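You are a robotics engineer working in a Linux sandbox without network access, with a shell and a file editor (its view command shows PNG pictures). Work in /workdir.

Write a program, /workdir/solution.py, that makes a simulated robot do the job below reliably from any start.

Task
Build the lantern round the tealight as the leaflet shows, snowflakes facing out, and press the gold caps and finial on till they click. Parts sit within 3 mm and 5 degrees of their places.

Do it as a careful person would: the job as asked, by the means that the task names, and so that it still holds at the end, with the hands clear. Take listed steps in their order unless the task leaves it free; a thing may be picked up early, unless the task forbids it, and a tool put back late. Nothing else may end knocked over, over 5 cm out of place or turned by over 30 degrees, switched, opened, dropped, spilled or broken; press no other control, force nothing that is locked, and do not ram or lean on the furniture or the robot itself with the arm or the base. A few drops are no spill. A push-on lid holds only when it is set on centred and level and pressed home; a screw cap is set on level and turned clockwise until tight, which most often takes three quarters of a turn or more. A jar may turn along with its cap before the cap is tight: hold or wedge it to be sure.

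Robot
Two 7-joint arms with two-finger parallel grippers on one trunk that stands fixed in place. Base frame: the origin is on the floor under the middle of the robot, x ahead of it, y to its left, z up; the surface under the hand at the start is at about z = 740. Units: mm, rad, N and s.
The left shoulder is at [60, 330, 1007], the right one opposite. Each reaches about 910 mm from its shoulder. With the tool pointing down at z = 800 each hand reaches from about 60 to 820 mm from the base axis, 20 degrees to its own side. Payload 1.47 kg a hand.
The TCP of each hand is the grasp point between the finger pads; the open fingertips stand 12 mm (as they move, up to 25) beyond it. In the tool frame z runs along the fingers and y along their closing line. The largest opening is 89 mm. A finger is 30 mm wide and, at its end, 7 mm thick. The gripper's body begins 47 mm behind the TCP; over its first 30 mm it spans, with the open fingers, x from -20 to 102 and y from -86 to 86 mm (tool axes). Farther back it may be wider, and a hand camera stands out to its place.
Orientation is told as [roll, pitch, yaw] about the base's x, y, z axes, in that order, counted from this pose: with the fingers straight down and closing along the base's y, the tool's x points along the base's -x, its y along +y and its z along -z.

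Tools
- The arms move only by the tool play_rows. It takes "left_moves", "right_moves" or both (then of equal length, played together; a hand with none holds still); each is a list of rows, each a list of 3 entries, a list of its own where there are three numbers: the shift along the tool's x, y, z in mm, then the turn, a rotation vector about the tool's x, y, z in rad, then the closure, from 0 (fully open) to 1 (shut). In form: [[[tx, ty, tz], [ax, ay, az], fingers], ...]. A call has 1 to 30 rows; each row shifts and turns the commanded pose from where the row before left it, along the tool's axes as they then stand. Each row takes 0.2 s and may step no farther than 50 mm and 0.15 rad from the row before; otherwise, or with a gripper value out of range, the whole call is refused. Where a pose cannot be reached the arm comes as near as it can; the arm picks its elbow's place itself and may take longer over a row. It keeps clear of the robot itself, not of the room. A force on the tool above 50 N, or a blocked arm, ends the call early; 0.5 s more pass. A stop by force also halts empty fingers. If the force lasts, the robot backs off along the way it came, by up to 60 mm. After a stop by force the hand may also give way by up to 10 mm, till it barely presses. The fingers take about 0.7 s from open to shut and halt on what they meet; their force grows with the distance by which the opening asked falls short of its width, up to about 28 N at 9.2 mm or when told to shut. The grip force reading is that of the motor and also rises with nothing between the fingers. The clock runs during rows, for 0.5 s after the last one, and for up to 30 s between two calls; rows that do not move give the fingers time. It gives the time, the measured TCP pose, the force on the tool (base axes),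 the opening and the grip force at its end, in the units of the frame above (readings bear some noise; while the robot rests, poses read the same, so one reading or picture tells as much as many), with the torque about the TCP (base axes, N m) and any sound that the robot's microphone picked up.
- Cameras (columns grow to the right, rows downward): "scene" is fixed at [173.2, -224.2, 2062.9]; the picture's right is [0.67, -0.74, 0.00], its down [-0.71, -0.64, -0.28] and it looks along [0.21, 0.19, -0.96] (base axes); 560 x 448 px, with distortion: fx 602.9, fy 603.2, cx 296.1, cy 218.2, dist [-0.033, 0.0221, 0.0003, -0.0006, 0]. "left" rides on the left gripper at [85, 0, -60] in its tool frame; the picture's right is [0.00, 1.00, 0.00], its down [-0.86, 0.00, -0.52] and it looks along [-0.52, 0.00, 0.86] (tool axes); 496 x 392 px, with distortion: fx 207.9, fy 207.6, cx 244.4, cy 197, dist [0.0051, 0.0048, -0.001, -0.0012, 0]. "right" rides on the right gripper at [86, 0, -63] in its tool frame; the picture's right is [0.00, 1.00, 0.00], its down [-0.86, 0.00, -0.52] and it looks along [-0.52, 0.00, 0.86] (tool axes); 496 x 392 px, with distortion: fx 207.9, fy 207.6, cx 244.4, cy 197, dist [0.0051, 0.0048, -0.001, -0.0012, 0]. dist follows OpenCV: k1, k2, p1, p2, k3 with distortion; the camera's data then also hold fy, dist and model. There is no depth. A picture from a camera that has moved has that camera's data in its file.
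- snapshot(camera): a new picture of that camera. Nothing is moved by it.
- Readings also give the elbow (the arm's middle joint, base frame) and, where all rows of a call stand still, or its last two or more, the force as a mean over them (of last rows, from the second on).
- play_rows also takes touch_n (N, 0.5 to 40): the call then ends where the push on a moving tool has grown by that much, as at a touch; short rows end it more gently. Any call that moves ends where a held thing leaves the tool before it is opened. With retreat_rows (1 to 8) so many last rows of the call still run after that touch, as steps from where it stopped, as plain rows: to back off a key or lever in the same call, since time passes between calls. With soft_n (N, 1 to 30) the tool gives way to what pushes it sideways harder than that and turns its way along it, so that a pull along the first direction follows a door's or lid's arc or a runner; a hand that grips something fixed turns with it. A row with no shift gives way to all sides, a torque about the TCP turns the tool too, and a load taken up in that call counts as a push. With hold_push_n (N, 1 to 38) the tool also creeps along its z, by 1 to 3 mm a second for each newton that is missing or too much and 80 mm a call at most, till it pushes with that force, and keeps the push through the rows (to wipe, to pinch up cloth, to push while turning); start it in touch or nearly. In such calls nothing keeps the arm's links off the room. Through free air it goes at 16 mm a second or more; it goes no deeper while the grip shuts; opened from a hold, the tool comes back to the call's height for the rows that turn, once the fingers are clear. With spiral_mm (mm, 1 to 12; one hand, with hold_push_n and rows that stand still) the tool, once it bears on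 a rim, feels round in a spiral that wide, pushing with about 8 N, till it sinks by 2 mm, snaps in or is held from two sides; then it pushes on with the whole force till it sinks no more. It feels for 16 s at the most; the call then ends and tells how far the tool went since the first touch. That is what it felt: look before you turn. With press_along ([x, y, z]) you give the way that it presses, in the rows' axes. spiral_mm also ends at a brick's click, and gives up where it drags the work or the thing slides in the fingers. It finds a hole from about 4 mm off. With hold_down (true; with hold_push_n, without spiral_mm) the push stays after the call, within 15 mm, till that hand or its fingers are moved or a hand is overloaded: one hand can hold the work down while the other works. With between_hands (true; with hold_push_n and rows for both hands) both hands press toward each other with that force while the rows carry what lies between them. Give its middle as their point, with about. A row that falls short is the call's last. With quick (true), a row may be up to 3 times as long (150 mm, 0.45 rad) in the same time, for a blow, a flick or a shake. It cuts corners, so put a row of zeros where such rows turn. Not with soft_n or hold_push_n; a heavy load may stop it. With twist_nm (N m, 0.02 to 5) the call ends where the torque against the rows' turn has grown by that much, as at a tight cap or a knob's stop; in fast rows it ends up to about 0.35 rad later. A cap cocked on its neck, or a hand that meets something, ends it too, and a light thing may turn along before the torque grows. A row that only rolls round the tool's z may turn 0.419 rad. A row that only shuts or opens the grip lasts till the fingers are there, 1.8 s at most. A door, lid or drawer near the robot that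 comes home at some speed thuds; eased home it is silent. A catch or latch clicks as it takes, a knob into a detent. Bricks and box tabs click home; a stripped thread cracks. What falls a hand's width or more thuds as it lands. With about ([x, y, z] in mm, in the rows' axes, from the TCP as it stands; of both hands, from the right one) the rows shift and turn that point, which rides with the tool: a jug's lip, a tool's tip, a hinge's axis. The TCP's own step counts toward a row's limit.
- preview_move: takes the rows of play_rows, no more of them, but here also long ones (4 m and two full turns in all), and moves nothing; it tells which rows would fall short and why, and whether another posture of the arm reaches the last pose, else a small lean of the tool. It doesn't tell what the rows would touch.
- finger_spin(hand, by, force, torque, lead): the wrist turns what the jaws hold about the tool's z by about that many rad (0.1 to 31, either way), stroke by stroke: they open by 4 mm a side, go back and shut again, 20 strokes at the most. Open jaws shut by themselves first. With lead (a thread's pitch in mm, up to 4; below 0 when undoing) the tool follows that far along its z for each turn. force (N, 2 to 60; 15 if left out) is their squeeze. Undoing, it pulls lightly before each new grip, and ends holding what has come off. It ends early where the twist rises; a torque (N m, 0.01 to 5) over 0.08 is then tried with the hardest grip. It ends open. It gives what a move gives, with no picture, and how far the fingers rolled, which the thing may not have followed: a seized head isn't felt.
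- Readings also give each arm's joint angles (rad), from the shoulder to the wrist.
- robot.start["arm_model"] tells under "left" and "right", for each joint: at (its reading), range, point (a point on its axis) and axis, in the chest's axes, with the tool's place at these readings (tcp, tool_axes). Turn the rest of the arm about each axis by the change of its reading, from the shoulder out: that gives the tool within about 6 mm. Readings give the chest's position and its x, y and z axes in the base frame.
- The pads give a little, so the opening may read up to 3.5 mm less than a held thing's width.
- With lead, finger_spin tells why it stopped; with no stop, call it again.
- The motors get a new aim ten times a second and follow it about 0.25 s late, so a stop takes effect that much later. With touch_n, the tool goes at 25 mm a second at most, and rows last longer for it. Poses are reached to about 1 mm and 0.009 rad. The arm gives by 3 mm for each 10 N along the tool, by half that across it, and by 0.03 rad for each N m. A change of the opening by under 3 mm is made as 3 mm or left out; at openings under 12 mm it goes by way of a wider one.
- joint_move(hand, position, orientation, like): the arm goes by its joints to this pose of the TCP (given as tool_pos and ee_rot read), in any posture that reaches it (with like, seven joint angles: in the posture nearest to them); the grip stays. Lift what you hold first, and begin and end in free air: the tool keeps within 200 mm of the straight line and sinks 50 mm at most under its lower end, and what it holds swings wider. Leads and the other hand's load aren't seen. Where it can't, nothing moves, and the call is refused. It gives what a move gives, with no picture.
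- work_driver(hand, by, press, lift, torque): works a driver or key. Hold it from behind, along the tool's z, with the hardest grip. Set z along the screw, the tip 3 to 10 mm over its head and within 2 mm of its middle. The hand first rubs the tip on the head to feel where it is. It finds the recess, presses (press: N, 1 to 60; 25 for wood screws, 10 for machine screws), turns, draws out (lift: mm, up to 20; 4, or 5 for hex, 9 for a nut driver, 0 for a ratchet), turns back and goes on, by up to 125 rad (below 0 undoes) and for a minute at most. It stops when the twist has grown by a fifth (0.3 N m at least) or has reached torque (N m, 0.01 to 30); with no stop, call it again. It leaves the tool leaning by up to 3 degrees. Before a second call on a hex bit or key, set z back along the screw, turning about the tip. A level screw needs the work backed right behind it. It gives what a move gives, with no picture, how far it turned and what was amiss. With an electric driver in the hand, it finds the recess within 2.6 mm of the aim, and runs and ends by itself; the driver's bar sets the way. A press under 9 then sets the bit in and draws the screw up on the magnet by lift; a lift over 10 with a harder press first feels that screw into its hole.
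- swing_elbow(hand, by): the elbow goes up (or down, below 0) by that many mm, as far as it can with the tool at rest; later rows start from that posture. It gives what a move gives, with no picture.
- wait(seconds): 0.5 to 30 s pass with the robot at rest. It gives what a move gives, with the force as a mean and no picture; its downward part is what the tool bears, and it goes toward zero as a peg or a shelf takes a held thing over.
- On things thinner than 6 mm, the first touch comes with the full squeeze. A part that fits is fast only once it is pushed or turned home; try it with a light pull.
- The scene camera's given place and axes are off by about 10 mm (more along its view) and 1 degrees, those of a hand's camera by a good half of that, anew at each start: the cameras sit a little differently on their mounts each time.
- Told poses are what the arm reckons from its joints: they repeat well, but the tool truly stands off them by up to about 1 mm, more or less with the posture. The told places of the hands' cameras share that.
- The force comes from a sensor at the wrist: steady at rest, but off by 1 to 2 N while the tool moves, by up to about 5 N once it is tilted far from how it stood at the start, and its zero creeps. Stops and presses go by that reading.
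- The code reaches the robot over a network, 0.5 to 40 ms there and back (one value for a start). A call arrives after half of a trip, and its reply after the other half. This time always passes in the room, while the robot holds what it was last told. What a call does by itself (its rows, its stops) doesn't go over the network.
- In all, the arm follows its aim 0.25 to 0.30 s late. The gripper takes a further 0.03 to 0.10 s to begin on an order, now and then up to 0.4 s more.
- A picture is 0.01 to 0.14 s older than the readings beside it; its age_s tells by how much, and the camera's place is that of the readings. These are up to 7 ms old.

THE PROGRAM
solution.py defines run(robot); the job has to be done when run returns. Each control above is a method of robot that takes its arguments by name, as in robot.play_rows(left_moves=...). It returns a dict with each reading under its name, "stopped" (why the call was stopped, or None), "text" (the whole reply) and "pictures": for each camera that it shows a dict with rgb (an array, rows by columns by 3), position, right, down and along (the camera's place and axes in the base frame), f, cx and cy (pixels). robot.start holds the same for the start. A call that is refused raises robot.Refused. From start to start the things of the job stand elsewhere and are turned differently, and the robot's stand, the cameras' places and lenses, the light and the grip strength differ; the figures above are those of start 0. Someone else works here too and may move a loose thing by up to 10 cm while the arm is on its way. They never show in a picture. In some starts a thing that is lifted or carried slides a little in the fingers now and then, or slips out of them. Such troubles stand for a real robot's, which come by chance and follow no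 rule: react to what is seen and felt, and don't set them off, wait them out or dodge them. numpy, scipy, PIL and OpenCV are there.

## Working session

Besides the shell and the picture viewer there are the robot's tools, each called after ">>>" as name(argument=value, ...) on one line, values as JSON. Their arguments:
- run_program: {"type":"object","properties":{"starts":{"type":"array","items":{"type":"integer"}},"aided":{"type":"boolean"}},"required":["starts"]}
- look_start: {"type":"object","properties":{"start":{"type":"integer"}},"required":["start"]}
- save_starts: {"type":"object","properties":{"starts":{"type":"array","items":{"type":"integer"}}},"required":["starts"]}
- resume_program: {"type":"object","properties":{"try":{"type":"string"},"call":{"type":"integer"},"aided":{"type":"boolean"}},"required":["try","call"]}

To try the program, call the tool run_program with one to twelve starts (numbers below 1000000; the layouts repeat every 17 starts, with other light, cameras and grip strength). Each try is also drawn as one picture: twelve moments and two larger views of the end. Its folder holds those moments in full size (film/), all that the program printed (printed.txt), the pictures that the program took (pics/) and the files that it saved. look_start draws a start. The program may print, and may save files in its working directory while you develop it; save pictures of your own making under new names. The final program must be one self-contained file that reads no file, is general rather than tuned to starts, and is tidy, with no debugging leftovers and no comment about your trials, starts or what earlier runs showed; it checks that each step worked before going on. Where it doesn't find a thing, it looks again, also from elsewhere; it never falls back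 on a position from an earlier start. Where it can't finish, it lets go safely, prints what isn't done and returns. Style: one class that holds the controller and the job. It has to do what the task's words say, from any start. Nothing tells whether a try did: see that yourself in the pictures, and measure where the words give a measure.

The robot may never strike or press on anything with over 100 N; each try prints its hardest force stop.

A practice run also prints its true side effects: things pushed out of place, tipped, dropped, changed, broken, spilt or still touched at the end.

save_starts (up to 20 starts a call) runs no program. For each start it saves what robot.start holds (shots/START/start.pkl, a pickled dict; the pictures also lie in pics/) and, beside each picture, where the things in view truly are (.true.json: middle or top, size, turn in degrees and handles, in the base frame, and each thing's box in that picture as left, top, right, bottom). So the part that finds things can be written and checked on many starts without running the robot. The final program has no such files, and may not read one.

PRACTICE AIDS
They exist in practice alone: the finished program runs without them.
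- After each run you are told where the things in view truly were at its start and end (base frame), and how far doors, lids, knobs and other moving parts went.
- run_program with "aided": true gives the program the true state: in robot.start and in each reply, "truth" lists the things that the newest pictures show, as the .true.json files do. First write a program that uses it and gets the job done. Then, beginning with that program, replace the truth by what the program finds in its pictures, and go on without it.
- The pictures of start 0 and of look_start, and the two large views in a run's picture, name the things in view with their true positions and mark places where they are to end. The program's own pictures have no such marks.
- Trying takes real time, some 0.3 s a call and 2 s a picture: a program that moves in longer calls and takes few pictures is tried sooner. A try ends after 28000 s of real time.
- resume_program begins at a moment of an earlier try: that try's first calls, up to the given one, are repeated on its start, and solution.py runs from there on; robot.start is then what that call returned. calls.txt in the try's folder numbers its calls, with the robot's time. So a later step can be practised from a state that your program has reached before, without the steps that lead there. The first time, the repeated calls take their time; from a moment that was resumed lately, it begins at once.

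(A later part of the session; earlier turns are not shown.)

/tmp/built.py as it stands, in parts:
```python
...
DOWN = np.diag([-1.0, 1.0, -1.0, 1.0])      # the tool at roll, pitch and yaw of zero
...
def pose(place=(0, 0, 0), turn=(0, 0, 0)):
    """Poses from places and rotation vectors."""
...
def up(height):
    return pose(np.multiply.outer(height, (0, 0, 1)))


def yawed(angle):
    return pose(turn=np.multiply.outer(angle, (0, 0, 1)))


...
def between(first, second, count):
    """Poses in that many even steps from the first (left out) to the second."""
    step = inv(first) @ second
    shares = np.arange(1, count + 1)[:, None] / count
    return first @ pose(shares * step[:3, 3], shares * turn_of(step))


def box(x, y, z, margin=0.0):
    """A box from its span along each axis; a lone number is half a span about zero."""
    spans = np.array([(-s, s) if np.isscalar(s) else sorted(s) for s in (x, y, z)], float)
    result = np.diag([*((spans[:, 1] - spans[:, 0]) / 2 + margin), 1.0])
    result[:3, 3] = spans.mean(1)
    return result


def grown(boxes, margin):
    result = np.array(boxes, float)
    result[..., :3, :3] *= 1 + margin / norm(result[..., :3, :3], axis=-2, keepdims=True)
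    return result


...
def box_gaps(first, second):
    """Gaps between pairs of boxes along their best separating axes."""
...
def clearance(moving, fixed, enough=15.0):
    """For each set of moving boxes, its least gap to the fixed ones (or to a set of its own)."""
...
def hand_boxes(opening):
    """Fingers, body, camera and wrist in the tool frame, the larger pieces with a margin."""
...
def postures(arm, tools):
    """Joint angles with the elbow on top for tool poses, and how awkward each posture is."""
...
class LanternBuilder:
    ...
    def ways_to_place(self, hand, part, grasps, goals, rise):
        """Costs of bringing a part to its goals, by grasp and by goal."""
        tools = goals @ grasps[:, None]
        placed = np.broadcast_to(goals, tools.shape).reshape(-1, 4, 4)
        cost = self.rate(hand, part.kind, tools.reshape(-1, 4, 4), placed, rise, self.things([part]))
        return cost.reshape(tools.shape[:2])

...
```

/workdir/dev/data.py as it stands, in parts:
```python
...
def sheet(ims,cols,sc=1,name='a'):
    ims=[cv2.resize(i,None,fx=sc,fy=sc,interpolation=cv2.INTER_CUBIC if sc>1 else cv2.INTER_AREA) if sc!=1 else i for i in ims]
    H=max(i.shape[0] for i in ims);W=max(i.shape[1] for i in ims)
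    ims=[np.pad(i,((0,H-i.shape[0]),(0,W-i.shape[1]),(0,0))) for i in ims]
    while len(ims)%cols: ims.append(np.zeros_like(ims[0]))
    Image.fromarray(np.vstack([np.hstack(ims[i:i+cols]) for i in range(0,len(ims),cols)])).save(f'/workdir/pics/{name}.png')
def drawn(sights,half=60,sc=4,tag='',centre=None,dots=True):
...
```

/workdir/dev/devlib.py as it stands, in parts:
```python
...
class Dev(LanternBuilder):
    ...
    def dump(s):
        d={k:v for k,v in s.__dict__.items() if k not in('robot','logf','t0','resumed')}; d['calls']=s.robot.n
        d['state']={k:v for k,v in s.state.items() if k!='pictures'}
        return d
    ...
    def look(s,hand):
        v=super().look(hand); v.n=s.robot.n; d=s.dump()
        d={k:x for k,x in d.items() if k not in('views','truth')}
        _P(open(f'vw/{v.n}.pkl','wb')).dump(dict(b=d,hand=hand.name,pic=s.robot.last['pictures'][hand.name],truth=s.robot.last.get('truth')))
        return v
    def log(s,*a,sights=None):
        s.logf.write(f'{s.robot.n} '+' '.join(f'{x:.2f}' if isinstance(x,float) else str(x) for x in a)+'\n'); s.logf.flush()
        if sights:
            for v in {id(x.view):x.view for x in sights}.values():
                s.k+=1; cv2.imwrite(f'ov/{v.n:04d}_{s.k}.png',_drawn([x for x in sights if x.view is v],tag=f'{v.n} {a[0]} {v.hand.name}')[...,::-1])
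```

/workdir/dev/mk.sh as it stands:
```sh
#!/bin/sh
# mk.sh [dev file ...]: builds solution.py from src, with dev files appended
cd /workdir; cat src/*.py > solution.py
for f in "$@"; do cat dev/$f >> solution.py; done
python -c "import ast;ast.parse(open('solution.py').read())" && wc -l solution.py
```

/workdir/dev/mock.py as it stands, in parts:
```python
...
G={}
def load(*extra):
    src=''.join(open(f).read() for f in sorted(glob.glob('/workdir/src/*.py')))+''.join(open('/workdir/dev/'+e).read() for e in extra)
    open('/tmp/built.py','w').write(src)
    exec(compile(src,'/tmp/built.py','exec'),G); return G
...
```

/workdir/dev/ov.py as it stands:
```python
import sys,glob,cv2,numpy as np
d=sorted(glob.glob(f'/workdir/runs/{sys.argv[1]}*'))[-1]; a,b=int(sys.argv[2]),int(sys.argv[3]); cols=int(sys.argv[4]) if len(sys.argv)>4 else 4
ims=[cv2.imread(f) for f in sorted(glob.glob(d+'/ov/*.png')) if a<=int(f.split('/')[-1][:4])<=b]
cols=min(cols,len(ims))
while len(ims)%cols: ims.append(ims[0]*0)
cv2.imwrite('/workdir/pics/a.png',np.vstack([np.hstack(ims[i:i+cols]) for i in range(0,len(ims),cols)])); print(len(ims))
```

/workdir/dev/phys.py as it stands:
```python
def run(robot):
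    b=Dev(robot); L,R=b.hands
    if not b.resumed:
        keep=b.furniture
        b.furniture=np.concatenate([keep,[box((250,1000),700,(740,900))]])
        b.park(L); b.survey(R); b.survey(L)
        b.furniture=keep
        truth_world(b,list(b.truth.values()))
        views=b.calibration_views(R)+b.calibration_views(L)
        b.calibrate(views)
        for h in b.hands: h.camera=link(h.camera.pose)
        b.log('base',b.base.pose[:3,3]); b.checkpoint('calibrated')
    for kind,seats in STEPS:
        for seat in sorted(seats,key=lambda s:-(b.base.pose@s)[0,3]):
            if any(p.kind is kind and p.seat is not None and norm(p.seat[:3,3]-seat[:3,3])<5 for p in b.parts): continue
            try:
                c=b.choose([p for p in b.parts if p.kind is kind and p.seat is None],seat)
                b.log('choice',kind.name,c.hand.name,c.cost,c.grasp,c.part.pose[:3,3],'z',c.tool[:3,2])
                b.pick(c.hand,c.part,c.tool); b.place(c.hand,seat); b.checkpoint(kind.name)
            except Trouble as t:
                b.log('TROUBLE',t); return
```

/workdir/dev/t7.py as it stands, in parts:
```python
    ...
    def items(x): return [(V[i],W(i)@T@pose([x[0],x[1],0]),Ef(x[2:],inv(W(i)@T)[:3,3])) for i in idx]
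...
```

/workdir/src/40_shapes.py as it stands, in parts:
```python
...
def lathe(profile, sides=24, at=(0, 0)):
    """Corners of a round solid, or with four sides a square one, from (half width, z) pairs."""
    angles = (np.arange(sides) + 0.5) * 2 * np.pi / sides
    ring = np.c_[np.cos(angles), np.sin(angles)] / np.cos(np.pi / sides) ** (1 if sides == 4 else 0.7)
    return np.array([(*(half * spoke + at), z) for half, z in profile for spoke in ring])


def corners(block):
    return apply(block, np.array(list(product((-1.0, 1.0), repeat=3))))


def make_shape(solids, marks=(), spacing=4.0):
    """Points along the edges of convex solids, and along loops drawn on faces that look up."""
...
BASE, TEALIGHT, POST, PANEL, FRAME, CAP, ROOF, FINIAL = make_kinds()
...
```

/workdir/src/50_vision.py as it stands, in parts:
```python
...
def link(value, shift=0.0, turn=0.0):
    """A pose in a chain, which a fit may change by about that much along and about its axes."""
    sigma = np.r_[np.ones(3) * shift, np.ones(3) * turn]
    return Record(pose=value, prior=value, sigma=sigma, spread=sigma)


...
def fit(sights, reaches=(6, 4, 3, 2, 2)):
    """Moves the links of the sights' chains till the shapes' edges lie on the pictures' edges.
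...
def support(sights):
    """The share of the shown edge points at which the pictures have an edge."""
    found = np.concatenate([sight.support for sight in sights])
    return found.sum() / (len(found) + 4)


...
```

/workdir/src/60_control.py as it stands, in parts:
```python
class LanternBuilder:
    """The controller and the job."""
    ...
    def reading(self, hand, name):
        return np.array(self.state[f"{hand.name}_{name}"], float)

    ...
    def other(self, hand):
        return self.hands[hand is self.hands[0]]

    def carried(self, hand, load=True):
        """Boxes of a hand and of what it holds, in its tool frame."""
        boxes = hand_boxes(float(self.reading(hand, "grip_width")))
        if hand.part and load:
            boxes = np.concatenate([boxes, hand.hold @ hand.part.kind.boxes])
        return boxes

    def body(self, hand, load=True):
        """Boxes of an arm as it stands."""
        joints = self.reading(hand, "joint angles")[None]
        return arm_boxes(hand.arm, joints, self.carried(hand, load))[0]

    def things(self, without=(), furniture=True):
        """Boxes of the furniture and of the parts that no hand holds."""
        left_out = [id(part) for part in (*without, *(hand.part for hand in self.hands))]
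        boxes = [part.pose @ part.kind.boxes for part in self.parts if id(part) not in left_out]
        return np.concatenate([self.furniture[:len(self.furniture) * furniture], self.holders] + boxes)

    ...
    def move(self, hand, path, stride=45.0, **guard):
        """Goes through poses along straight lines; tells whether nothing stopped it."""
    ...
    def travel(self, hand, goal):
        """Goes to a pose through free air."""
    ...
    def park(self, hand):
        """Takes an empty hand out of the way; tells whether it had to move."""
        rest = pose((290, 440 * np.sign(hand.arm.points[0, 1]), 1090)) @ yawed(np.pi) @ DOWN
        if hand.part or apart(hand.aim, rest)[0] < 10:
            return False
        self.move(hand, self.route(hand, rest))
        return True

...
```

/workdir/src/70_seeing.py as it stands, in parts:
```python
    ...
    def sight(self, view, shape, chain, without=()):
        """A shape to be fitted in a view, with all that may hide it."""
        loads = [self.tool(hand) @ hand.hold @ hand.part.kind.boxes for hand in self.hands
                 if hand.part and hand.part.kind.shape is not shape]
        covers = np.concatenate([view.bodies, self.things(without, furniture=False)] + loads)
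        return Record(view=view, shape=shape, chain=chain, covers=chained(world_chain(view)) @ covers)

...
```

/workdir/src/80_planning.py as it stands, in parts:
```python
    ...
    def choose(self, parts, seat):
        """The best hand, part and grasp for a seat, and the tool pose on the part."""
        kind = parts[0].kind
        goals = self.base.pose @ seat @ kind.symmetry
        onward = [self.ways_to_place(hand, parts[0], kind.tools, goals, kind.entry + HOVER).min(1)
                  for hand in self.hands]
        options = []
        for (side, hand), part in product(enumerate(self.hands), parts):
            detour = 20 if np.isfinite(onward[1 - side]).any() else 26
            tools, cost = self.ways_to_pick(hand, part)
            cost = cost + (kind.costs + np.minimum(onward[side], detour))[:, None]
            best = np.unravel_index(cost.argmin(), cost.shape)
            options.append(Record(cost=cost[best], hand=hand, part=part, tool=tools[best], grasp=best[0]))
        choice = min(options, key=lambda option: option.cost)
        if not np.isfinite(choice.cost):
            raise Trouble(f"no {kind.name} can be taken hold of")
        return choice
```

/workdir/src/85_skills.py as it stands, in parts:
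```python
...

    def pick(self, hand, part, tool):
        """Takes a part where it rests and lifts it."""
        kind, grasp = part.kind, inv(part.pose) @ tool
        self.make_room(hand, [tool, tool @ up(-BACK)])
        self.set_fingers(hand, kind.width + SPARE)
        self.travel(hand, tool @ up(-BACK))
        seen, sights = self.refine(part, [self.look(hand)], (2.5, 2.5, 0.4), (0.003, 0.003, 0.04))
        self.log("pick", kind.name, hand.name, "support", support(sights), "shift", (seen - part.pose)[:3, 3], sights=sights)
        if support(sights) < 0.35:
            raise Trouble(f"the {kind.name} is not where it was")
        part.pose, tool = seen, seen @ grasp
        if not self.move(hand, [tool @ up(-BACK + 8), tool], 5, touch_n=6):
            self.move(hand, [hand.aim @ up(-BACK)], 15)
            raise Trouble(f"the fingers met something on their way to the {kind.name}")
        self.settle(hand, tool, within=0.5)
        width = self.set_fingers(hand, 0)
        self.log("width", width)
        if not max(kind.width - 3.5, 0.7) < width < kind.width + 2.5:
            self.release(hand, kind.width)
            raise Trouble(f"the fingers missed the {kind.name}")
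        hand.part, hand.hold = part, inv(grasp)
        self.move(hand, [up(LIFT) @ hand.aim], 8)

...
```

>>> run_program(starts=[0], aided=true)

```text
start 0: the program ran to its end; ended at 121 s after 63 calls; force stops 0; side effects: lantern light is still touched; picture: runs/013_start0/film.png
truly, at the start (base frame, mm): battery tealight middle [392.0, -3.0, 765.0], turned -79.0 degrees; grooved post middle [405.0, 280.0, 798.0], turned -90.0 degrees; snowflake panel middle [539.0, 255.0, 798.0], turned -90.0 degrees; grooved post middle [405.0, 225.0, 798.0], turned -90.0 degrees; snowflake panel middle [539.0, 140.0, 798.0], turned -90.0 degrees; grooved post middle [405.0, 170.0, 798.0], turned -90.0 degrees; snowflake panel middle [629.0, 255.0, 798.0], turned -90.0 degrees; grooved post middle [405.0, 115.0, 798.0], turned -90.0 degrees; snowflake panel middle [629.0, 140.0, 798.0], turned -90.0 degrees; crown frame middle [605.0, -180.0, 759.0], turned -90.0 degrees; lantern roof middle [605.0, -310.0, 774.0], turned -90.0 degrees; corner cap middle [409.0, -353.0, 756.0], turned 128.0 degrees; corner cap middle [698.0, -123.0, 748.0], turned -25.0 degrees; corner cap middle [341.0, -117.0, 748.0], turned -80.0 degrees; corner cap middle [395.0, -305.0, 756.0], turned -90.0 degrees; pointed finial middle [451.0, -303.0, 758.0], turned 38.0 degrees
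truly, at the end (base frame, mm): battery tealight middle [392.0, -3.0, 795.0], turned -79.0 degrees; grooved post middle [405.0, 280.0, 798.0], turned -90.0 degrees; snowflake panel middle [539.0, 255.0, 798.0], turned -90.0 degrees; grooved post middle [405.0, 225.0, 798.0], turned -90.0 degrees; snowflake panel middle [539.0, 140.0, 798.0], turned -90.0 degrees; grooved post middle [405.0, 170.0, 798.0], turned -90.0 degrees; snowflake panel middle [629.0, 255.0, 798.0], turned -90.0 degrees; grooved post middle [405.0, 115.0, 798.0], turned -90.0 degrees; snowflake panel middle [629.0, 140.0, 798.0], turned -90.0 degrees; crown frame middle [605.0, -180.0, 759.0], turned -90.0 degrees; lantern roof middle [605.0, -310.0, 774.0], turned -90.0 degrees; corner cap middle [409.0, -353.0, 756.0], turned 128.0 degrees; corner cap middle [698.0, -123.0, 748.0], turned -25.0 degrees; corner cap middle [341.0, -117.0, 748.0], turned -80.0 degrees; corner cap middle [395.0, -305.0, 756.0], turned -90.0 degrees; pointed finial middle [452.0, -305.0, 758.0], turned -49.0 degrees
```

```bash
cd /workdir/runs/013_start0; cat log.txt; tail -12 trace.txt; tail -3 calls.txt | cut -c1-200
```

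```text
56 base [560.1 -19.7 748.2]
56 == CK calibrated t110 real84
56 choice tealight left 1.71 0 [392.  -3. 748.] z [ 0.  0. -1.]
59 pick tealight left support 0.87 shift [ 0.7  0.4 -0. ]
62 width 37.40
63 TROUBLE the tealight cannot be set on as it is held
52 t104.1 play_rows left 15 {} [601.1, 58.3, 875.1] F[0.0, 0.3, 0.3] w88.8  
53 snap left
54 t105.3 swing_elbow left 0 {'hand': 'left', 'by': 40.55059244807035} [601.3, 58.8, 875.2] F[-0.2, 0.3, 0.6] w88.8  
55 t110.2 play_rows left 21 {} [530.3, -69.3, 894.4] F[-0.1, 0.2, 0.0] w88.8  
56 snap left
57 t112.5 play_rows left 2 {} [530.1, -69.0, 894.5] F[-0.3, 0.4, 0.6] w52.2  
58 t115.2 play_rows left 10 {} [392.2, -3.1, 830.2] F[-0.1, -0.1, 0.6] w52.2  
59 snap left
60 t118.0 play_rows left 11 {'touch_n': 6} [393.2, -3.7, 779.7] F[-0.2, 0.0, 0.7] w52.2  
61 t118.8 play_rows left 1 {} [392.6, -2.8, 780.8] F[0.1, 0.1, 0.5] w52.2  
62 t119.9 play_rows left 2 {} [392.6, -2.8, 780.8] F[0.1, 0.2, 0.3] w37.4  
63 t121.3 play_rows left 4 {} [392.0, -2.5, 810.4] F[0.2, 0.2, 0.0] w37.4  
61 118.8 s play_rows
62 119.9 s play_rows
63 121.3 s play_rows
```

```bash
cd /workdir/dev; cat > ck.py <<'E'
from data import *
import data
load('devlib.py','truth.py'); globals().update({k:v for k,v in G.items() if not k.startswith('__')})
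class NoRobot:
    n=0
    def snapshot(s,camera): return {'pictures':{camera:s.pic}}
def _mk(d):
    b=LanternBuilder.__new__(LanternBuilder); b.__dict__.update(d); b.robot=NoRobot(); b.log=lambda *a,**k:print(*a); return b
def rundir(run): return sorted(glob.glob(f'/workdir/runs/{run}*'))[-1]
def ck(run,n): return _mk(G['_U'](open(f'{rundir(run)}/ck/{n}.pkl','rb')).load())
def vw(run,n,b=None):
    d=G['_U'](open(f'{rundir(run)}/vw/{n}.pkl','rb')).load()
    if b is None: b=_mk(d['b'])
    keep=b.state; b.state=d['b']['state']; b.robot.pic=d['pic']; v=b.look(b.hands[d['hand']=='right']); v.rgb=d['pic']['rgb']; v.truth=d['truth']; v.n=n; b.state=keep
    return b,v
E
cat > t.py <<'E'
from ck import *
b=ck('013',56); L,R=b.hands
k=TEALIGHT; part=[p for p in b.parts if p.kind is k][0]
goals=b.base.pose@up(16)@k.symmetry[:4]
tools=goals@k.tools[0]; fixed=b.things([part])
for T in tools[:2]:
  for w in (41,52):
    hb=T@hand_boxes(w)
    print([(i,j,round(g,1)) for i in range(len(hb)) for j in range(len(fixed)) for g in [box_gaps(hb[i][None],fixed[j][None])[0]] if g<1.5])
print(len(fixed)); print(b.ways_to_place(L,part,k.tools[:1],b.base.pose@up(16)@k.symmetry,20))
E
python t.py
```

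```text
[]
[]
[(11, 35, np.float64(-0.5)), (11, 36, np.float64(-4.7)), (12, 35, np.float64(-4.7)), (12, 36, np.float64(-4.7))]
[(11, 35, np.float64(-0.5)), (11, 36, np.float64(-4.7)), (12, 35, np.float64(-4.7)), (12, 36, np.float64(-4.7))]
38
[[2.8 inf inf inf inf inf 1.2 inf inf inf inf inf 1.3 inf inf inf inf inf inf inf inf inf inf inf]]
```

```bash
cd /workdir; cat > dev/ed.py <<'E'
def sub(f,a,b):
    import glob
    f=f if '/' in f else glob.glob(f'/workdir/src/{f}*')[0]
    s=open(f).read(); assert s.count(a)==1,(f,a,s.count(a)); open(f,'w').write(s.replace(a,b))
E
cd dev; python - <<'E'
from ed import sub
sub('80','''            options.append(Record(cost=cost[best], hand=hand, part=part, tool=tools[best], grasp=best[0]))''',
'''            turned = part.pose if kind is PANEL else part.pose @ kind.symmetry[best[1]]
            options.append(Record(cost=cost[best], hand=hand, part=part, pose=turned, tool=tools[best],
                                  hold=inv(kind.tools[best[0]])))''')
sub('85','''    def pick(self, hand, part, tool):
        """Takes a part where it rests and lifts it."""
        kind, grasp = part.kind, inv(part.pose) @ tool
''','''    def pick(self, choice):
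        """Takes a part where it rests and lifts it."""
        hand, part, tool = choice.hand, choice.part, choice.tool
        kind, grasp, part.pose = part.kind, inv(choice.pose) @ tool, choice.pose
''')
sub('85','hand.part, hand.hold = part, inv(grasp)','hand.part, hand.hold = part, choice.hold')
sub('/workdir/dev/phys.py','b.pick(c.hand,c.part,c.tool)','b.pick(c)')
sub('/workdir/dev/phys.py','c.cost,c.grasp,','c.cost,')
E
cd ..; sh dev/mk.sh devlib.py truth.py phys.py; echo /workdir/runs/013_start0/ck/56.pkl > dev/resume.txt
```

```text
1167 solution.py
```

>>> resume_program(try="013_start0", call=56, aided=true)

```text
start 0: the program ran to its end; ended at 123 s after 10 calls; force stops 0; side effects: lantern light is still touched; picture: runs/014_start0/film.png
truly, at the start (base frame, mm): battery tealight middle [392.0, -3.0, 765.0], turned -79.0 degrees; grooved post middle [405.0, 280.0, 798.0], turned -90.0 degrees; snowflake panel middle [539.0, 255.0, 798.0], turned -90.0 degrees; grooved post middle [405.0, 225.0, 798.0], turned -90.0 degrees; snowflake panel middle [539.0, 140.0, 798.0], turned -90.0 degrees; grooved post middle [405.0, 170.0, 798.0], turned -90.0 degrees; snowflake panel middle [629.0, 255.0, 798.0], turned -90.0 degrees; grooved post middle [405.0, 115.0, 798.0], turned -90.0 degrees; snowflake panel middle [629.0, 140.0, 798.0], turned -90.0 degrees; crown frame middle [605.0, -180.0, 759.0], turned -90.0 degrees; lantern roof middle [605.0, -310.0, 774.0], turned -90.0 degrees; corner cap middle [409.0, -353.0, 756.0], turned 128.0 degrees; corner cap middle [698.0, -123.0, 748.0], turned -25.0 degrees; corner cap middle [341.0, -117.0, 748.0], turned -80.0 degrees; corner cap middle [395.0, -305.0, 756.0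], turned -90.0 degrees; pointed finial middle [451.0, -303.0, 758.0], turned 38.0 degrees
truly, at the end (base frame, mm): battery tealight middle [392.0, -3.0, 795.0], turned -79.0 degrees; grooved post middle [405.0, 280.0, 798.0], turned -90.0 degrees; snowflake panel middle [539.0, 255.0, 798.0], turned -90.0 degrees; grooved post middle [405.0, 225.0, 798.0], turned -90.0 degrees; snowflake panel middle [539.0, 140.0, 798.0], turned -90.0 degrees; grooved post middle [405.0, 170.0, 798.0], turned -90.0 degrees; snowflake panel middle [629.0, 255.0, 798.0], turned -90.0 degrees; grooved post middle [405.0, 115.0, 798.0], turned -90.0 degrees; snowflake panel middle [629.0, 140.0, 798.0], turned -90.0 degrees; crown frame middle [605.0, -180.0, 759.0], turned -90.0 degrees; lantern roof middle [605.0, -310.0, 774.0], turned -90.0 degrees; corner cap middle [409.0, -353.0, 756.0], turned 128.0 degrees; corner cap middle [698.0, -123.0, 748.0], turned -25.0 degrees; corner cap middle [341.0, -117.0, 748.0], turned -80.0 degrees; corner cap middle [395.0, -305.0, 756.0], turned -90.0 degrees; pointed finial middle [452.0, -305.0, 758.0], turned -49.0 degrees
```

```bash
cd /workdir/runs/014_start0; cat log.txt; tail -4 trace.txt; tail -3 calls.txt | cut -c1-200
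```

```text
56 choice tealight left 1.71 [392.  -3. 748.] z [ 0.  0. -1.]
59 pick tealight left support 0.85 shift [ 0.5  0.3 -0.1]
65 width 37.40
66 TROUBLE no clear way for the left arm
63 t120.1 play_rows left 1 {} [392.9, -2.2, 780.6] F[-0.2, -0.1, 0.1] w52.2  
64 t120.8 play_rows left 1 {} [391.7, -2.8, 780.6] F[-0.2, 0.2, 0.2] w52.2  
65 t122.0 play_rows left 2 {} [391.8, -2.8, 780.8] F[-0.2, 0.0, 0.6] w37.4  
66 t123.4 play_rows left 4 {} [391.8, -3.0, 810.7] F[0.0, 0.3, 0.1] w37.4  
64 120.8 s play_rows
65 122.0 s play_rows
66 123.4 s play_rows
```

```bash
cd /workdir/dev; python - <<'E'
from ed import sub
sub('60','''    def route(self, hand, goal):
        """Tool poses from here to the goal, by way of higher and nearer ones where needed."""
        fixed = np.concatenate([self.things(), grown(self.body(self.other(hand)), 10)])
        shoulder = hand.arm.points[0]
        stops = [hand.aim, goal]
        for end in (hand.aim, goal):
''','''    def way_out(self, hand, tool, fixed):
        """Tool poses along a straight line from a narrow place to free air."""
        steps, ways = np.arange(0, 150, 12), []
        for line in (up(steps) @ tool, tool @ up(-steps)):
            gaps = clearance(line[:, None] @ self.carried(hand), fixed)
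            line = line[:(gaps > 10).argmax() + 1]
            if (gaps[len(line) - 1] > 10 and gaps[:len(line)].min() > min(gaps[0] - 1, 3)
                    and np.isfinite(postures(hand.arm, line[-1:])[1][0])):
                ways.append(list(line))
        return min(ways, key=len, default=[tool])

    def route(self, hand, goal):
        """Tool poses from here to the goal, by way of higher and nearer ones where needed."""
        fixed = np.concatenate([self.things(), grown(self.body(self.other(hand)), 10)])
        shoulder = hand.arm.points[0]
        leaving, arriving = self.way_out(hand, hand.aim, fixed), self.way_out(hand, goal, fixed)[::-1]
        stops = [leaving[-1], arriving[0]]
        for end in stops[:2]:
''')
sub('60','''joints[:1])[0][0], hand.aim)[0] > 1:''','''joints[:1])[0][0], stops[0])[0] > 1:''')
sub('60','''                return path[:-2] + [goal]''','''                return leaving[1:] + path[:-1] + arriving''')
E
cd ..; sh dev/mk.sh devlib.py truth.py phys.py
```

```text
1179 solution.py
```

>>> resume_program(try="013_start0", call=56, aided=true)

```text
start 0: the program ran to its end; ended at 148 s after 32 calls; force stops 0; side effects: lantern light is still touched; picture: runs/015_start0/film.png
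truly, at the start (base frame, mm): battery tealight middle [392.0, -3.0, 765.0], turned -79.0 degrees; grooved post middle [405.0, 280.0, 798.0], turned -90.0 degrees; snowflake panel middle [539.0, 255.0, 798.0], turned -90.0 degrees; grooved post middle [405.0, 225.0, 798.0], turned -90.0 degrees; snowflake panel middle [539.0, 140.0, 798.0], turned -90.0 degrees; grooved post middle [405.0, 170.0, 798.0], turned -90.0 degrees; snowflake panel middle [629.0, 255.0, 798.0], turned -90.0 degrees; grooved post middle [405.0, 115.0, 798.0], turned -90.0 degrees; snowflake panel middle [629.0, 140.0, 798.0], turned -90.0 degrees; crown frame middle [605.0, -180.0, 759.0], turned -90.0 degrees; lantern roof middle [605.0, -310.0, 774.0], turned -90.0 degrees; corner cap middle [409.0, -353.0, 756.0], turned 128.0 degrees; corner cap middle [698.0, -123.0, 748.0], turned -25.0 degrees; corner cap middle [341.0, -117.0, 748.0], turned -80.0 degrees; corner cap middle [395.0, -305.0, 756.0], turned -90.0 degrees; pointed finial middle [451.0, -303.0, 758.0], turned 38.0 degrees
truly, at the end (base frame, mm): battery tealight middle [560.0, -22.0, 800.0], turned -15.0 degrees; grooved post middle [405.0, 280.0, 798.0], turned -90.0 degrees; grooved post middle [405.0, 225.0, 798.0], turned -90.0 degrees; snowflake panel middle [539.0, 140.0, 798.0], turned -90.0 degrees; grooved post middle [405.0, 170.0, 798.0], turned -90.0 degrees; snowflake panel middle [629.0, 255.0, 798.0], turned -90.0 degrees; grooved post middle [405.0, 115.0, 798.0], turned -90.0 degrees; crown frame middle [605.0, -180.0, 759.0], turned -90.0 degrees; lantern roof middle [605.0, -310.0, 774.0], turned -90.0 degrees; corner cap middle [409.0, -353.0, 756.0], turned 128.0 degrees; corner cap middle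 [698.0, -123.0, 748.0], turned -25.0 degrees; corner cap middle [341.0, -117.0, 748.0], turned -80.0 degrees; corner cap middle [395.0, -305.0, 756.0], turned -90.0 degrees; pointed finial middle [452.0, -305.0, 758.0], turned -49.0 degrees; lantern base middle [560.0, -20.0, 814.0], turned -90.0 degrees; blue project board middle [520.0, -20.0, 752.0], turned -90.0 degrees
```

```bash
cd /workdir/runs/015_start0; cat log.txt; tail -4 trace.txt
```

```text
56 choice tealight left 1.71 [392.  -3. 748.] z [ 0.  0. -1.]
59 pick tealight left support 0.83 shift [ 0.7  0.5 -0.2]
62 width 37.40
65 measure 1 support 0.64 0.68 grip [-0.1  0.1 -0.9] [  0.2 -33.9   0. ] sd [ 0.5  0.2  0.7  9.  11.3 10. ] base [-0.  -0.4  1.3]
71 entered -0.82 [0.2 0.5 0.4]
73 measure 1 support 0.76 0.67 grip [-1.2  0.1  1.9] [ 0.1 13.3 -0. ] sd [ 0.5  0.2  0.6  8.8 12.8 10. ] base [-0.2 -0.4  1.3]
79 entered -2.41 [-0.2  0.5  0.9]
81 measure 1 support 0.76 0.66 grip [-0.5 -0.   0.6] [1.1 1.4 0.1] sd [ 0.5  0.2  0.6  8.6 12.5 10. ] base [-0.2 -0.4  1.2]
87 entered -2.95 [0.3 0.1 0.8]
88 TROUBLE the tealight does not find its way in
85 t144.0 play_rows left 1 {} [560.8, -21.8, 809.2] F[-0.1, 0.2, 0.1] w37.4  
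86 t144.8 play_rows left 1 {} [560.1, -20.8, 808.0] F[0.0, 0.1, 0.4] w37.4  
87 t147.2 play_rows left 9 {'touch_n': 4} [560.1, -22.2, 802.6] F[0.3, 0.1, 0.8] w37.4 stopped in row 9 (left hand): the force on the tool changed by as much as was asked; the commanded pose now lies on the row's line, as far along as the tool got 
88 t148.2 play_rows left 2 {} [559.9, -21.7, 816.3] F[0.2, 0.2, 0.2] w37.4  
```

```bash
cd /workdir/runs/015_start0; sed -n 8,32p trace.txt | cut -c1-130; python /workdir/dev/ov.py 015 59 81
```

```text
64 t126.0 play_rows left 17 {} [560.6, -20.8, 815.5] F[0.2, 0.3, 0.2] w37.4  
65 snap left
66 t127.1 play_rows left 2 {} [560.8, -20.4, 805.6] F[-0.1, 0.6, 0.3] w37.4  
67 t127.8 play_rows left 1 {} [560.0, -19.8, 805.2] F[0.0, 0.3, 0.2] w37.4  
68 t128.6 play_rows left 1 {} [560.1, -19.5, 806.6] F[-0.1, 0.2, 0.4] w37.4  
69 t129.4 play_rows left 1 {} [560.1, -19.5, 806.5] F[0.1, 0.4, 0.3] w37.4  
70 t130.1 play_rows left 1 {} [559.0, -20.4, 805.0] F[-0.1, 0.5, 0.5] w37.4  
71 t132.3 play_rows left 9 {'touch_n': 4} [560.0, -20.9, 802.3] F[0.2, 0.5, 0.4] w37.4 stopped in row 8 (left hand): the force on 
72 t133.2 play_rows left 2 {} [559.9, -20.5, 816.2] F[0.0, 0.4, -0.2] w37.4  
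73 snap left
74 t134.3 play_rows left 2 {} [560.2, -21.0, 807.7] F[0.1, 0.4, 0.2] w37.4  
75 t135.0 play_rows left 1 {} [560.2, -20.7, 807.9] F[0.0, 0.2, 0.2] w37.4  
76 t135.8 play_rows left 1 {} [559.3, -21.4, 807.8] F[-0.1, 0.2, 0.0] w37.4  
77 t136.6 play_rows left 1 {} [560.2, -20.4, 809.0] F[-0.2, 0.3, 0.2] w37.4  
78 t137.3 play_rows left 1 {} [560.0, -22.4, 807.7] F[-0.3, 0.6, 0.1] w37.4  
79 t139.7 play_rows left 10 {'touch_n': 4} [560.5, -22.1, 802.6] F[-0.2, 0.5, 0.9] w37.4 stopped in row 9 (left hand): the force o
80 t140.7 play_rows left 2 {} [559.7, -21.4, 816.1] F[0.1, 0.4, 0.0] w37.4  
81 snap left
82 t141.7 play_rows left 2 {} [559.0, -21.2, 808.7] F[0.1, 0.2, 0.5] w37.4  
83 t142.5 play_rows left 1 {} [560.7, -21.7, 808.3] F[0.0, 0.2, 0.1] w37.4  
84 t143.2 play_rows left 1 {} [559.2, -21.7, 808.3] F[-0.1, 0.3, 0.1] w37.4  
85 t144.0 play_rows left 1 {} [560.8, -21.8, 809.2] F[-0.1, 0.2, 0.1] w37.4  
86 t144.8 play_rows left 1 {} [560.1, -20.8, 808.0] F[0.0, 0.1, 0.4] w37.4  
87 t147.2 play_rows left 9 {'touch_n': 4} [560.1, -22.2, 802.6] F[0.3, 0.1, 0.8] w37.4 stopped in row 9 (left hand): the force on 
88 t148.2 play_rows left 2 {} [559.9, -21.7, 816.3] F[0.2, 0.2, 0.2] w37.4  
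4
```

View /workdir/pics/a.png

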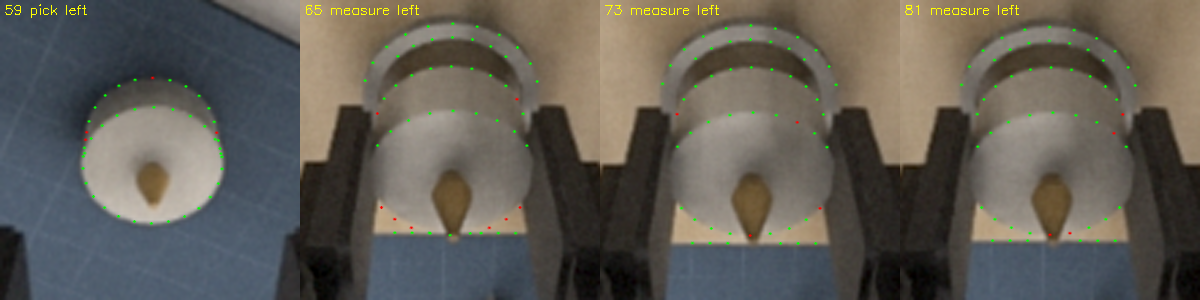

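```bash
cd /workdir; cat > dev/servo.py <<'E'
def run(robot):
    b=Dev(robot); L,R=b.hands
    rec=[]
    def go(h,path,stride,tag,goal,**g):
        b.move(h,path,stride,**g); T=b.tool(h)
        rec.append((tag,h.aim.copy(),T,b.reading(h,'joint angles'))); return (T-goal)[:3,3]
    b.park(L)
    for h,P in ((R,pose((560,-20,960))@yawed(np.pi)@DOWN),(R,pose((690,-150,930))@yawed(2.0)@DOWN),(R,pose((430,-100,950))@yawed(4.0)@DOWN)):
        b.travel(h,P)
        for stride in (20,2.1):
            b.log('same',stride,*[go(h,[up(10)@P]*2+list(between(up(10)@P,P,int(10/stride)+1)),45,'same',P) for _ in range(4)])
            A=P; out=[]
            for _ in range(6):
                e=go(h,[up(10)@A]*2+list(between(up(10)@A,A,int(10/stride)+1)),45,'ilc',P); out.append(e); A=pose(-e)@A
            b.log('ilc',stride,*out)
        b.move(h,[up(10)@P,P])
        out=[go(h,[up(-k*0.5)@P],45,'creep',up(-k*0.5)@P) for k in range(1,13)]; b.log('creep',*out)
        out=[go(h,[pose((0,k*0.25,-6))@P],45,'side',pose((0,k*0.25,-6))@P) for k in range(1,13)]; b.log('side',*out)
    pickle.dump(rec,open('servo.pkl','wb'))
E
sh dev/mk.sh devlib.py servo.py
```

```text
1155 solution.py
```

>>> run_program(starts=[0], aided=true)

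```text
start 0: the program ran to its end; ended at 172 s after 141 calls; force stops 0; side effects: none; picture: runs/016_start0/film.png
truly, at the start (base frame, mm): battery tealight middle [392.0, -3.0, 765.0], turned -79.0 degrees; grooved post middle [405.0, 280.0, 798.0], turned -90.0 degrees; snowflake panel middle [539.0, 255.0, 798.0], turned -90.0 degrees; grooved post middle [405.0, 225.0, 798.0], turned -90.0 degrees; snowflake panel middle [539.0, 140.0, 798.0], turned -90.0 degrees; grooved post middle [405.0, 170.0, 798.0], turned -90.0 degrees; snowflake panel middle [629.0, 255.0, 798.0], turned -90.0 degrees; grooved post middle [405.0, 115.0, 798.0], turned -90.0 degrees; snowflake panel middle [629.0, 140.0, 798.0], turned -90.0 degrees; crown frame middle [605.0, -180.0, 759.0], turned -90.0 degrees; lantern roof middle [605.0, -310.0, 774.0], turned -90.0 degrees; corner cap middle [409.0, -353.0, 756.0], turned 128.0 degrees; corner cap middle [698.0, -123.0, 748.0], turned -25.0 degrees; corner cap middle [341.0, -117.0, 748.0], turned -80.0 degrees; corner cap middle [395.0, -305.0, 756.0], turned -90.0 degrees; pointed finial middle [451.0, -303.0, 758.0], turned 38.0 degrees
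truly, at the end (base frame, mm): battery tealight middle [392.0, -3.0, 765.0], turned -79.0 degrees; grooved post middle [405.0, 280.0, 798.0], turned -90.0 degrees; snowflake panel middle [539.0, 255.0, 798.0], turned -90.0 degrees; grooved post middle [405.0, 225.0, 798.0], turned -90.0 degrees; snowflake panel middle [539.0, 140.0, 798.0], turned -90.0 degrees; grooved post middle [405.0, 170.0, 798.0], turned -90.0 degrees; snowflake panel middle [629.0, 255.0, 798.0], turned -90.0 degrees; grooved post middle [405.0, 115.0, 798.0], turned -90.0 degrees; snowflake panel middle [629.0, 140.0, 798.0], turned -90.0 degrees; crown frame middle [605.0, -180.0, 759.0], turned -90.0 degrees; lantern roof middle [605.0, -310.0, 774.0], turned -90.0 degrees; corner cap middle [409.0, -353.0, 756.0], turned 128.0 degrees; corner cap middle [698.0, -123.0, 748.0], turned -25.0 degrees; corner cap middle [341.0, -117.0, 748.0], turned -80.0 degrees; corner cap middle [395.0, -305.0, 756.0], turned -90.0 degrees; pointed finial middle [451.0, -303.0, 758.0], turned 38.0 degrees
```

```bash
cd /workdir/runs/016_start0; cat log.txt | tr -s ' '; python - <<'E'
import pickle,numpy as np
r=pickle.load(open('servo.pkl','rb'))
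q=np.array([x[3] for x in r if x[0] in('creep','side')])[:24]
print(np.round((q-q[0])*1000).astype(int).T)
E
```

```text
7 same 20 [ 1. -0.6 0.1] [ 0.9 -0.2 -0.4] [ 0.6 -0.2 0. ] [ 0.9 -0.4 -0.3]
13 ilc 20 [ 0.9 -0.6 0.2] [ 0.2 0.3 -0.2] [-0.4 -0.5 0.3] [-0.5 0.9 0.1] [ 0.6 -0.2 -0.3] [-0.5 0.6 -0.1]
17 same 2.10 [ 0.6 -0.5 -0.4] [ 0.4 -0.3 -0.5] [ 0.9 -0.1 -0.2] [0.8 0. 0. ]
23 ilc 2.10 [ 0.6 -0.4 -0.3] [0.2 0.1 0.4] [ 0. 0.1 -0.1] [-0.2 0. -0.1] [ 0.1 -0.2 0.1] [-0.1 0.1 -0.1]
36 creep [ 0.7 -0.6 0.5] [ 0.8 -0.3 -0.1] [ 0.9 -0.3 0.5] [ 0.7 -0.3 0.1] [ 0.7 -0.3 0.7] [ 0.8 -0.3 0. ] [ 0.9 -0.3 0.6] [ 0.9 -0.3 0. ] [ 1. -0.3 0.6] [ 0.7 -0.3 0.1] [ 0.8 -0.3 0.7] [ 0.8 -0.4 0. ]
48 side [ 0.9 -0.6 0.1] [ 0.9 -0.9 0.1] [-0.1 -0.1 0. ] [ 0. -0.4 0.1] [ 0.9 -0.2 0.3] [ 0.8 -0.6 0.2] [ 0.8 -0.8 0.2] [ 0.8 -1. 0.2] [ 0.8 -1.2 0.2] [-0.1 -0.5 -0.1] [ 0. -0.9 0. ] [ 0. -1.1 0. ]
53 same 20 [-0.3 -0.7 0.3] [-0.1 -0.9 0. ] [ 0.1 -0.8 0.7] [ 0.1 -0.9 0. ]
59 ilc 20 [ 0. -0.4 0. ] [ 0.5 -0.8 0.3] [ 0. -0.4 0.2] [ 0.2 0.6 -0.1] [-0.7 0. -0.1] [ 0.8 0.1 -0.4]
63 same 2.10 [ 0.4 -0.2 0.1] [ 0.7 -0.6 -0.6] [ 0.7 -0.9 -0.2] [ 0.6 -1. -0.4]
69 ilc 2.10 [ 0.5 -0.9 -0.4] [-0.4 0.6 0.1] [ 0.1 -0.5 -0.1] [0.5 0.2 0.1] [-0.4 -0.3 0.5] [ 0.3 -0.1 -0.8]
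82 creep [ 0.7 -0.9 -0.1] [ 0.8 -0.7 -0.3] [ 0.8 -0.8 0.1] [ 0.7 -0.7 -0.5] [ 0.7 -0.8 0. ] [ 0.6 -0.5 -0.3] [ 0.6 -0.5 0.1] [ 0.6 -0.6 -0.4] [ 0.6 -0.6 0.1] [ 0.7 -0.6 -0.3] [ 0.7 -0.7 0.2] [ 0.7 -0.5 -0.3]
94 side [ 0.7 -0.8 -0.3] [ 0.7 -1. -0.3] [ 0.7 -1.2 -0.3] [ 0.7 -1.5 -0.3] [-0.2 -1.4 -0.5] [ 0.6 -0.8 -0.4] [ 0.5 -1.2 -0.6] [ 0.5 -1.4 -0.5] [ 0.5 -1.7 -0.5] [ 0.5 -1.9 -0.5] [-0.3 -1.4 -0.5] [ 0.1 -1.5 -0.4]
100 same 20 [ 0. -1.2 0. ] [ 0.5 -0.5 0.2] [ 0.7 -0.9 0.5] [ 0.5 -0.8 0.3]
106 ilc 20 [ 0.7 -0.7 0.1] [-0.4 -0.2 0.5] [-0.5 0.1 -0.3] [ 0.6 -0.5 -0.4] [ 0.2 0.7 -0.2] [-0.6 -0.2 0.7]
110 same 2.10 [ 0.5 -0.7 0.1] [ 0.3 -0.9 -0.2] [ 0.5 -0.7 -0.3] [ 0.3 -0.8 0.1]
116 ilc 2.10 [ 0.2 -0.9 -0.1] [0.1 0.8 0. ] [-0.2 -0.9 -0.2] [0.4 0.1 0.2] [0.2 0.1 0.1] [ 0. 0. -0.1]
129 creep [ 0. -1.2 0.3] [ 0.2 -1.3 -0.3] [ 0.2 -1.3 0.3] [ 0.2 -1.2 -0.2] [ 0.2 -1.2 0.4] [ 0. -1.2 -0.4] [ 0.1 -1.2 0.2] [-0.1 -1.3 -0.2] [ 0. -1.2 0.4] [ 0.1 -1.1 -0.1] [ 0.2 -1. 0.6] [ 0.1 -1.1 -0.1]
141 side [ 0.2 -1.2 0. ] [ 1. -1. 0.1] [ 0.1 -0.2 0. ] [ 0.2 -0.6 0. ] [ 0.2 -0.8 0. ] [ 0.2 -1.1 0. ] [0.2 0. 0.1] [ 0.3 -0.3 0. ] [ 0.3 -0.5 0. ] [ 0.3 -0.8 0. ] [ 0.2 -1. 0. ] [-0.4 -0.4 -0.1]
[[  0   0   0   0   0   0   0   0   0   0   0  -2   0   0   2   0  -2  -2
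   -2  -2  -2   2   0   0]
 [  0   0   0   0   0   2   2   2   2   2   2   3   3   3   2   2   5   5
    5   5   5   5   5   5]
 [  0   0   0   0   0   0   0   2   2   2   2   2   2   2   4   2   4   4
    4   4   4   4   4   4]
 [  0   2   2   4   4   6   6   7   7  11   9  13  13  13  13  13   7   7
    7   7   7   9   9   9]
 [  0   0   0   0   0   0   0   0   0   1   1   1   1   1   0   0   1   1
    1   1   1   1   1   1]
 [  0  -2  -2  -5  -5  -7  -7 -11 -11 -12 -12 -16 -16 -16 -16 -16 -12 -14
  -14 -14 -14 -14 -14 -14]
 [  0   0   0   0   0   0   0  -2  -2  -2  -2  -2  -2  -2   0   0   0   0
    0   0   0   1   1   1]]
```

```bash
cd /workdir/dev; cat > t.py <<'E'
from ck import *
ring=lambda r,z:make_shape([corners(box(1,1,(0,1)))],[lathe([(r,z)])],3)
for n in (65,73,81):
    b,v=vw('015',n); h=v.hand
    for name,sh in (('plate',make_shape([lathe([(62, 0), (62, 16)], 4)],[],4)),('ring',make_shape([corners(box(1,1,(0,1)))],[lathe([(20,22)]),lathe([(24,22)])],3)),('rods',BASE.rods)):
        B=link(b.base.pose,(2,2,2),(0.001,0.001,0.003))
        s=b.sight(v,sh,[h.camera,link(inv(v.tool)),B],[b.base]); fit([s],(4,3,2,2))
        print(n,name,len(s.support),round(support([s]),2),np.round((B.pose-b.base.pose)[:3,3],2).tolist(),np.round(B.spread[:3],2).tolist())
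print(inv(h.camera.pose)[:3,3],b.base.pose)
B=link(b.base.pose); ss=[b.sight(v,sh,[h.camera,link(inv(v.tool)),B],[b.base]) for sh in (BASE.shape,BASE.rods)]
sheet([drawn(ss,248,2,centre=(248,196))[100:880]],1)
E
python t.py
```

```text
65 plate 135 0.76 [0.0, -0.05, 1.14] [0.07, 0.09, 0.13]
65 ring 46 0.7 [0.07, -0.26, 1.33] [0.16, 0.66, 1.17]
65 rods 168 0.81 [-0.17, -0.67, 1.92] [0.08, 0.08, 0.6]
73 plate 135 0.7 [-0.13, -0.13, 1.18] [0.07, 0.09, 0.13]
73 ring 42 0.7 [-0.1, 0.02, 0.9] [0.18, 0.74, 1.42]
73 rods 169 0.79 [-0.37, -0.63, 2.51] [0.08, 0.08, 0.42]
81 plate 135 0.69 [-0.15, -0.07, 1.13] [0.07, 0.08, 0.14]
81 ring 42 0.72 [-0.14, 0.1, 0.8] [0.17, 0.76, 1.4]
81 rods 168 0.8 [-0.29, -0.54, 1.57] [0.08, 0.08, 0.72]
[ 93.4  -3.6 -77.4] [[  1.    0.    0.  560.1]
 [ -0.    1.   -0.  -19.7]
 [ -0.    0.    1.  748.2]
 [  0.    0.    0.    1. ]]
```

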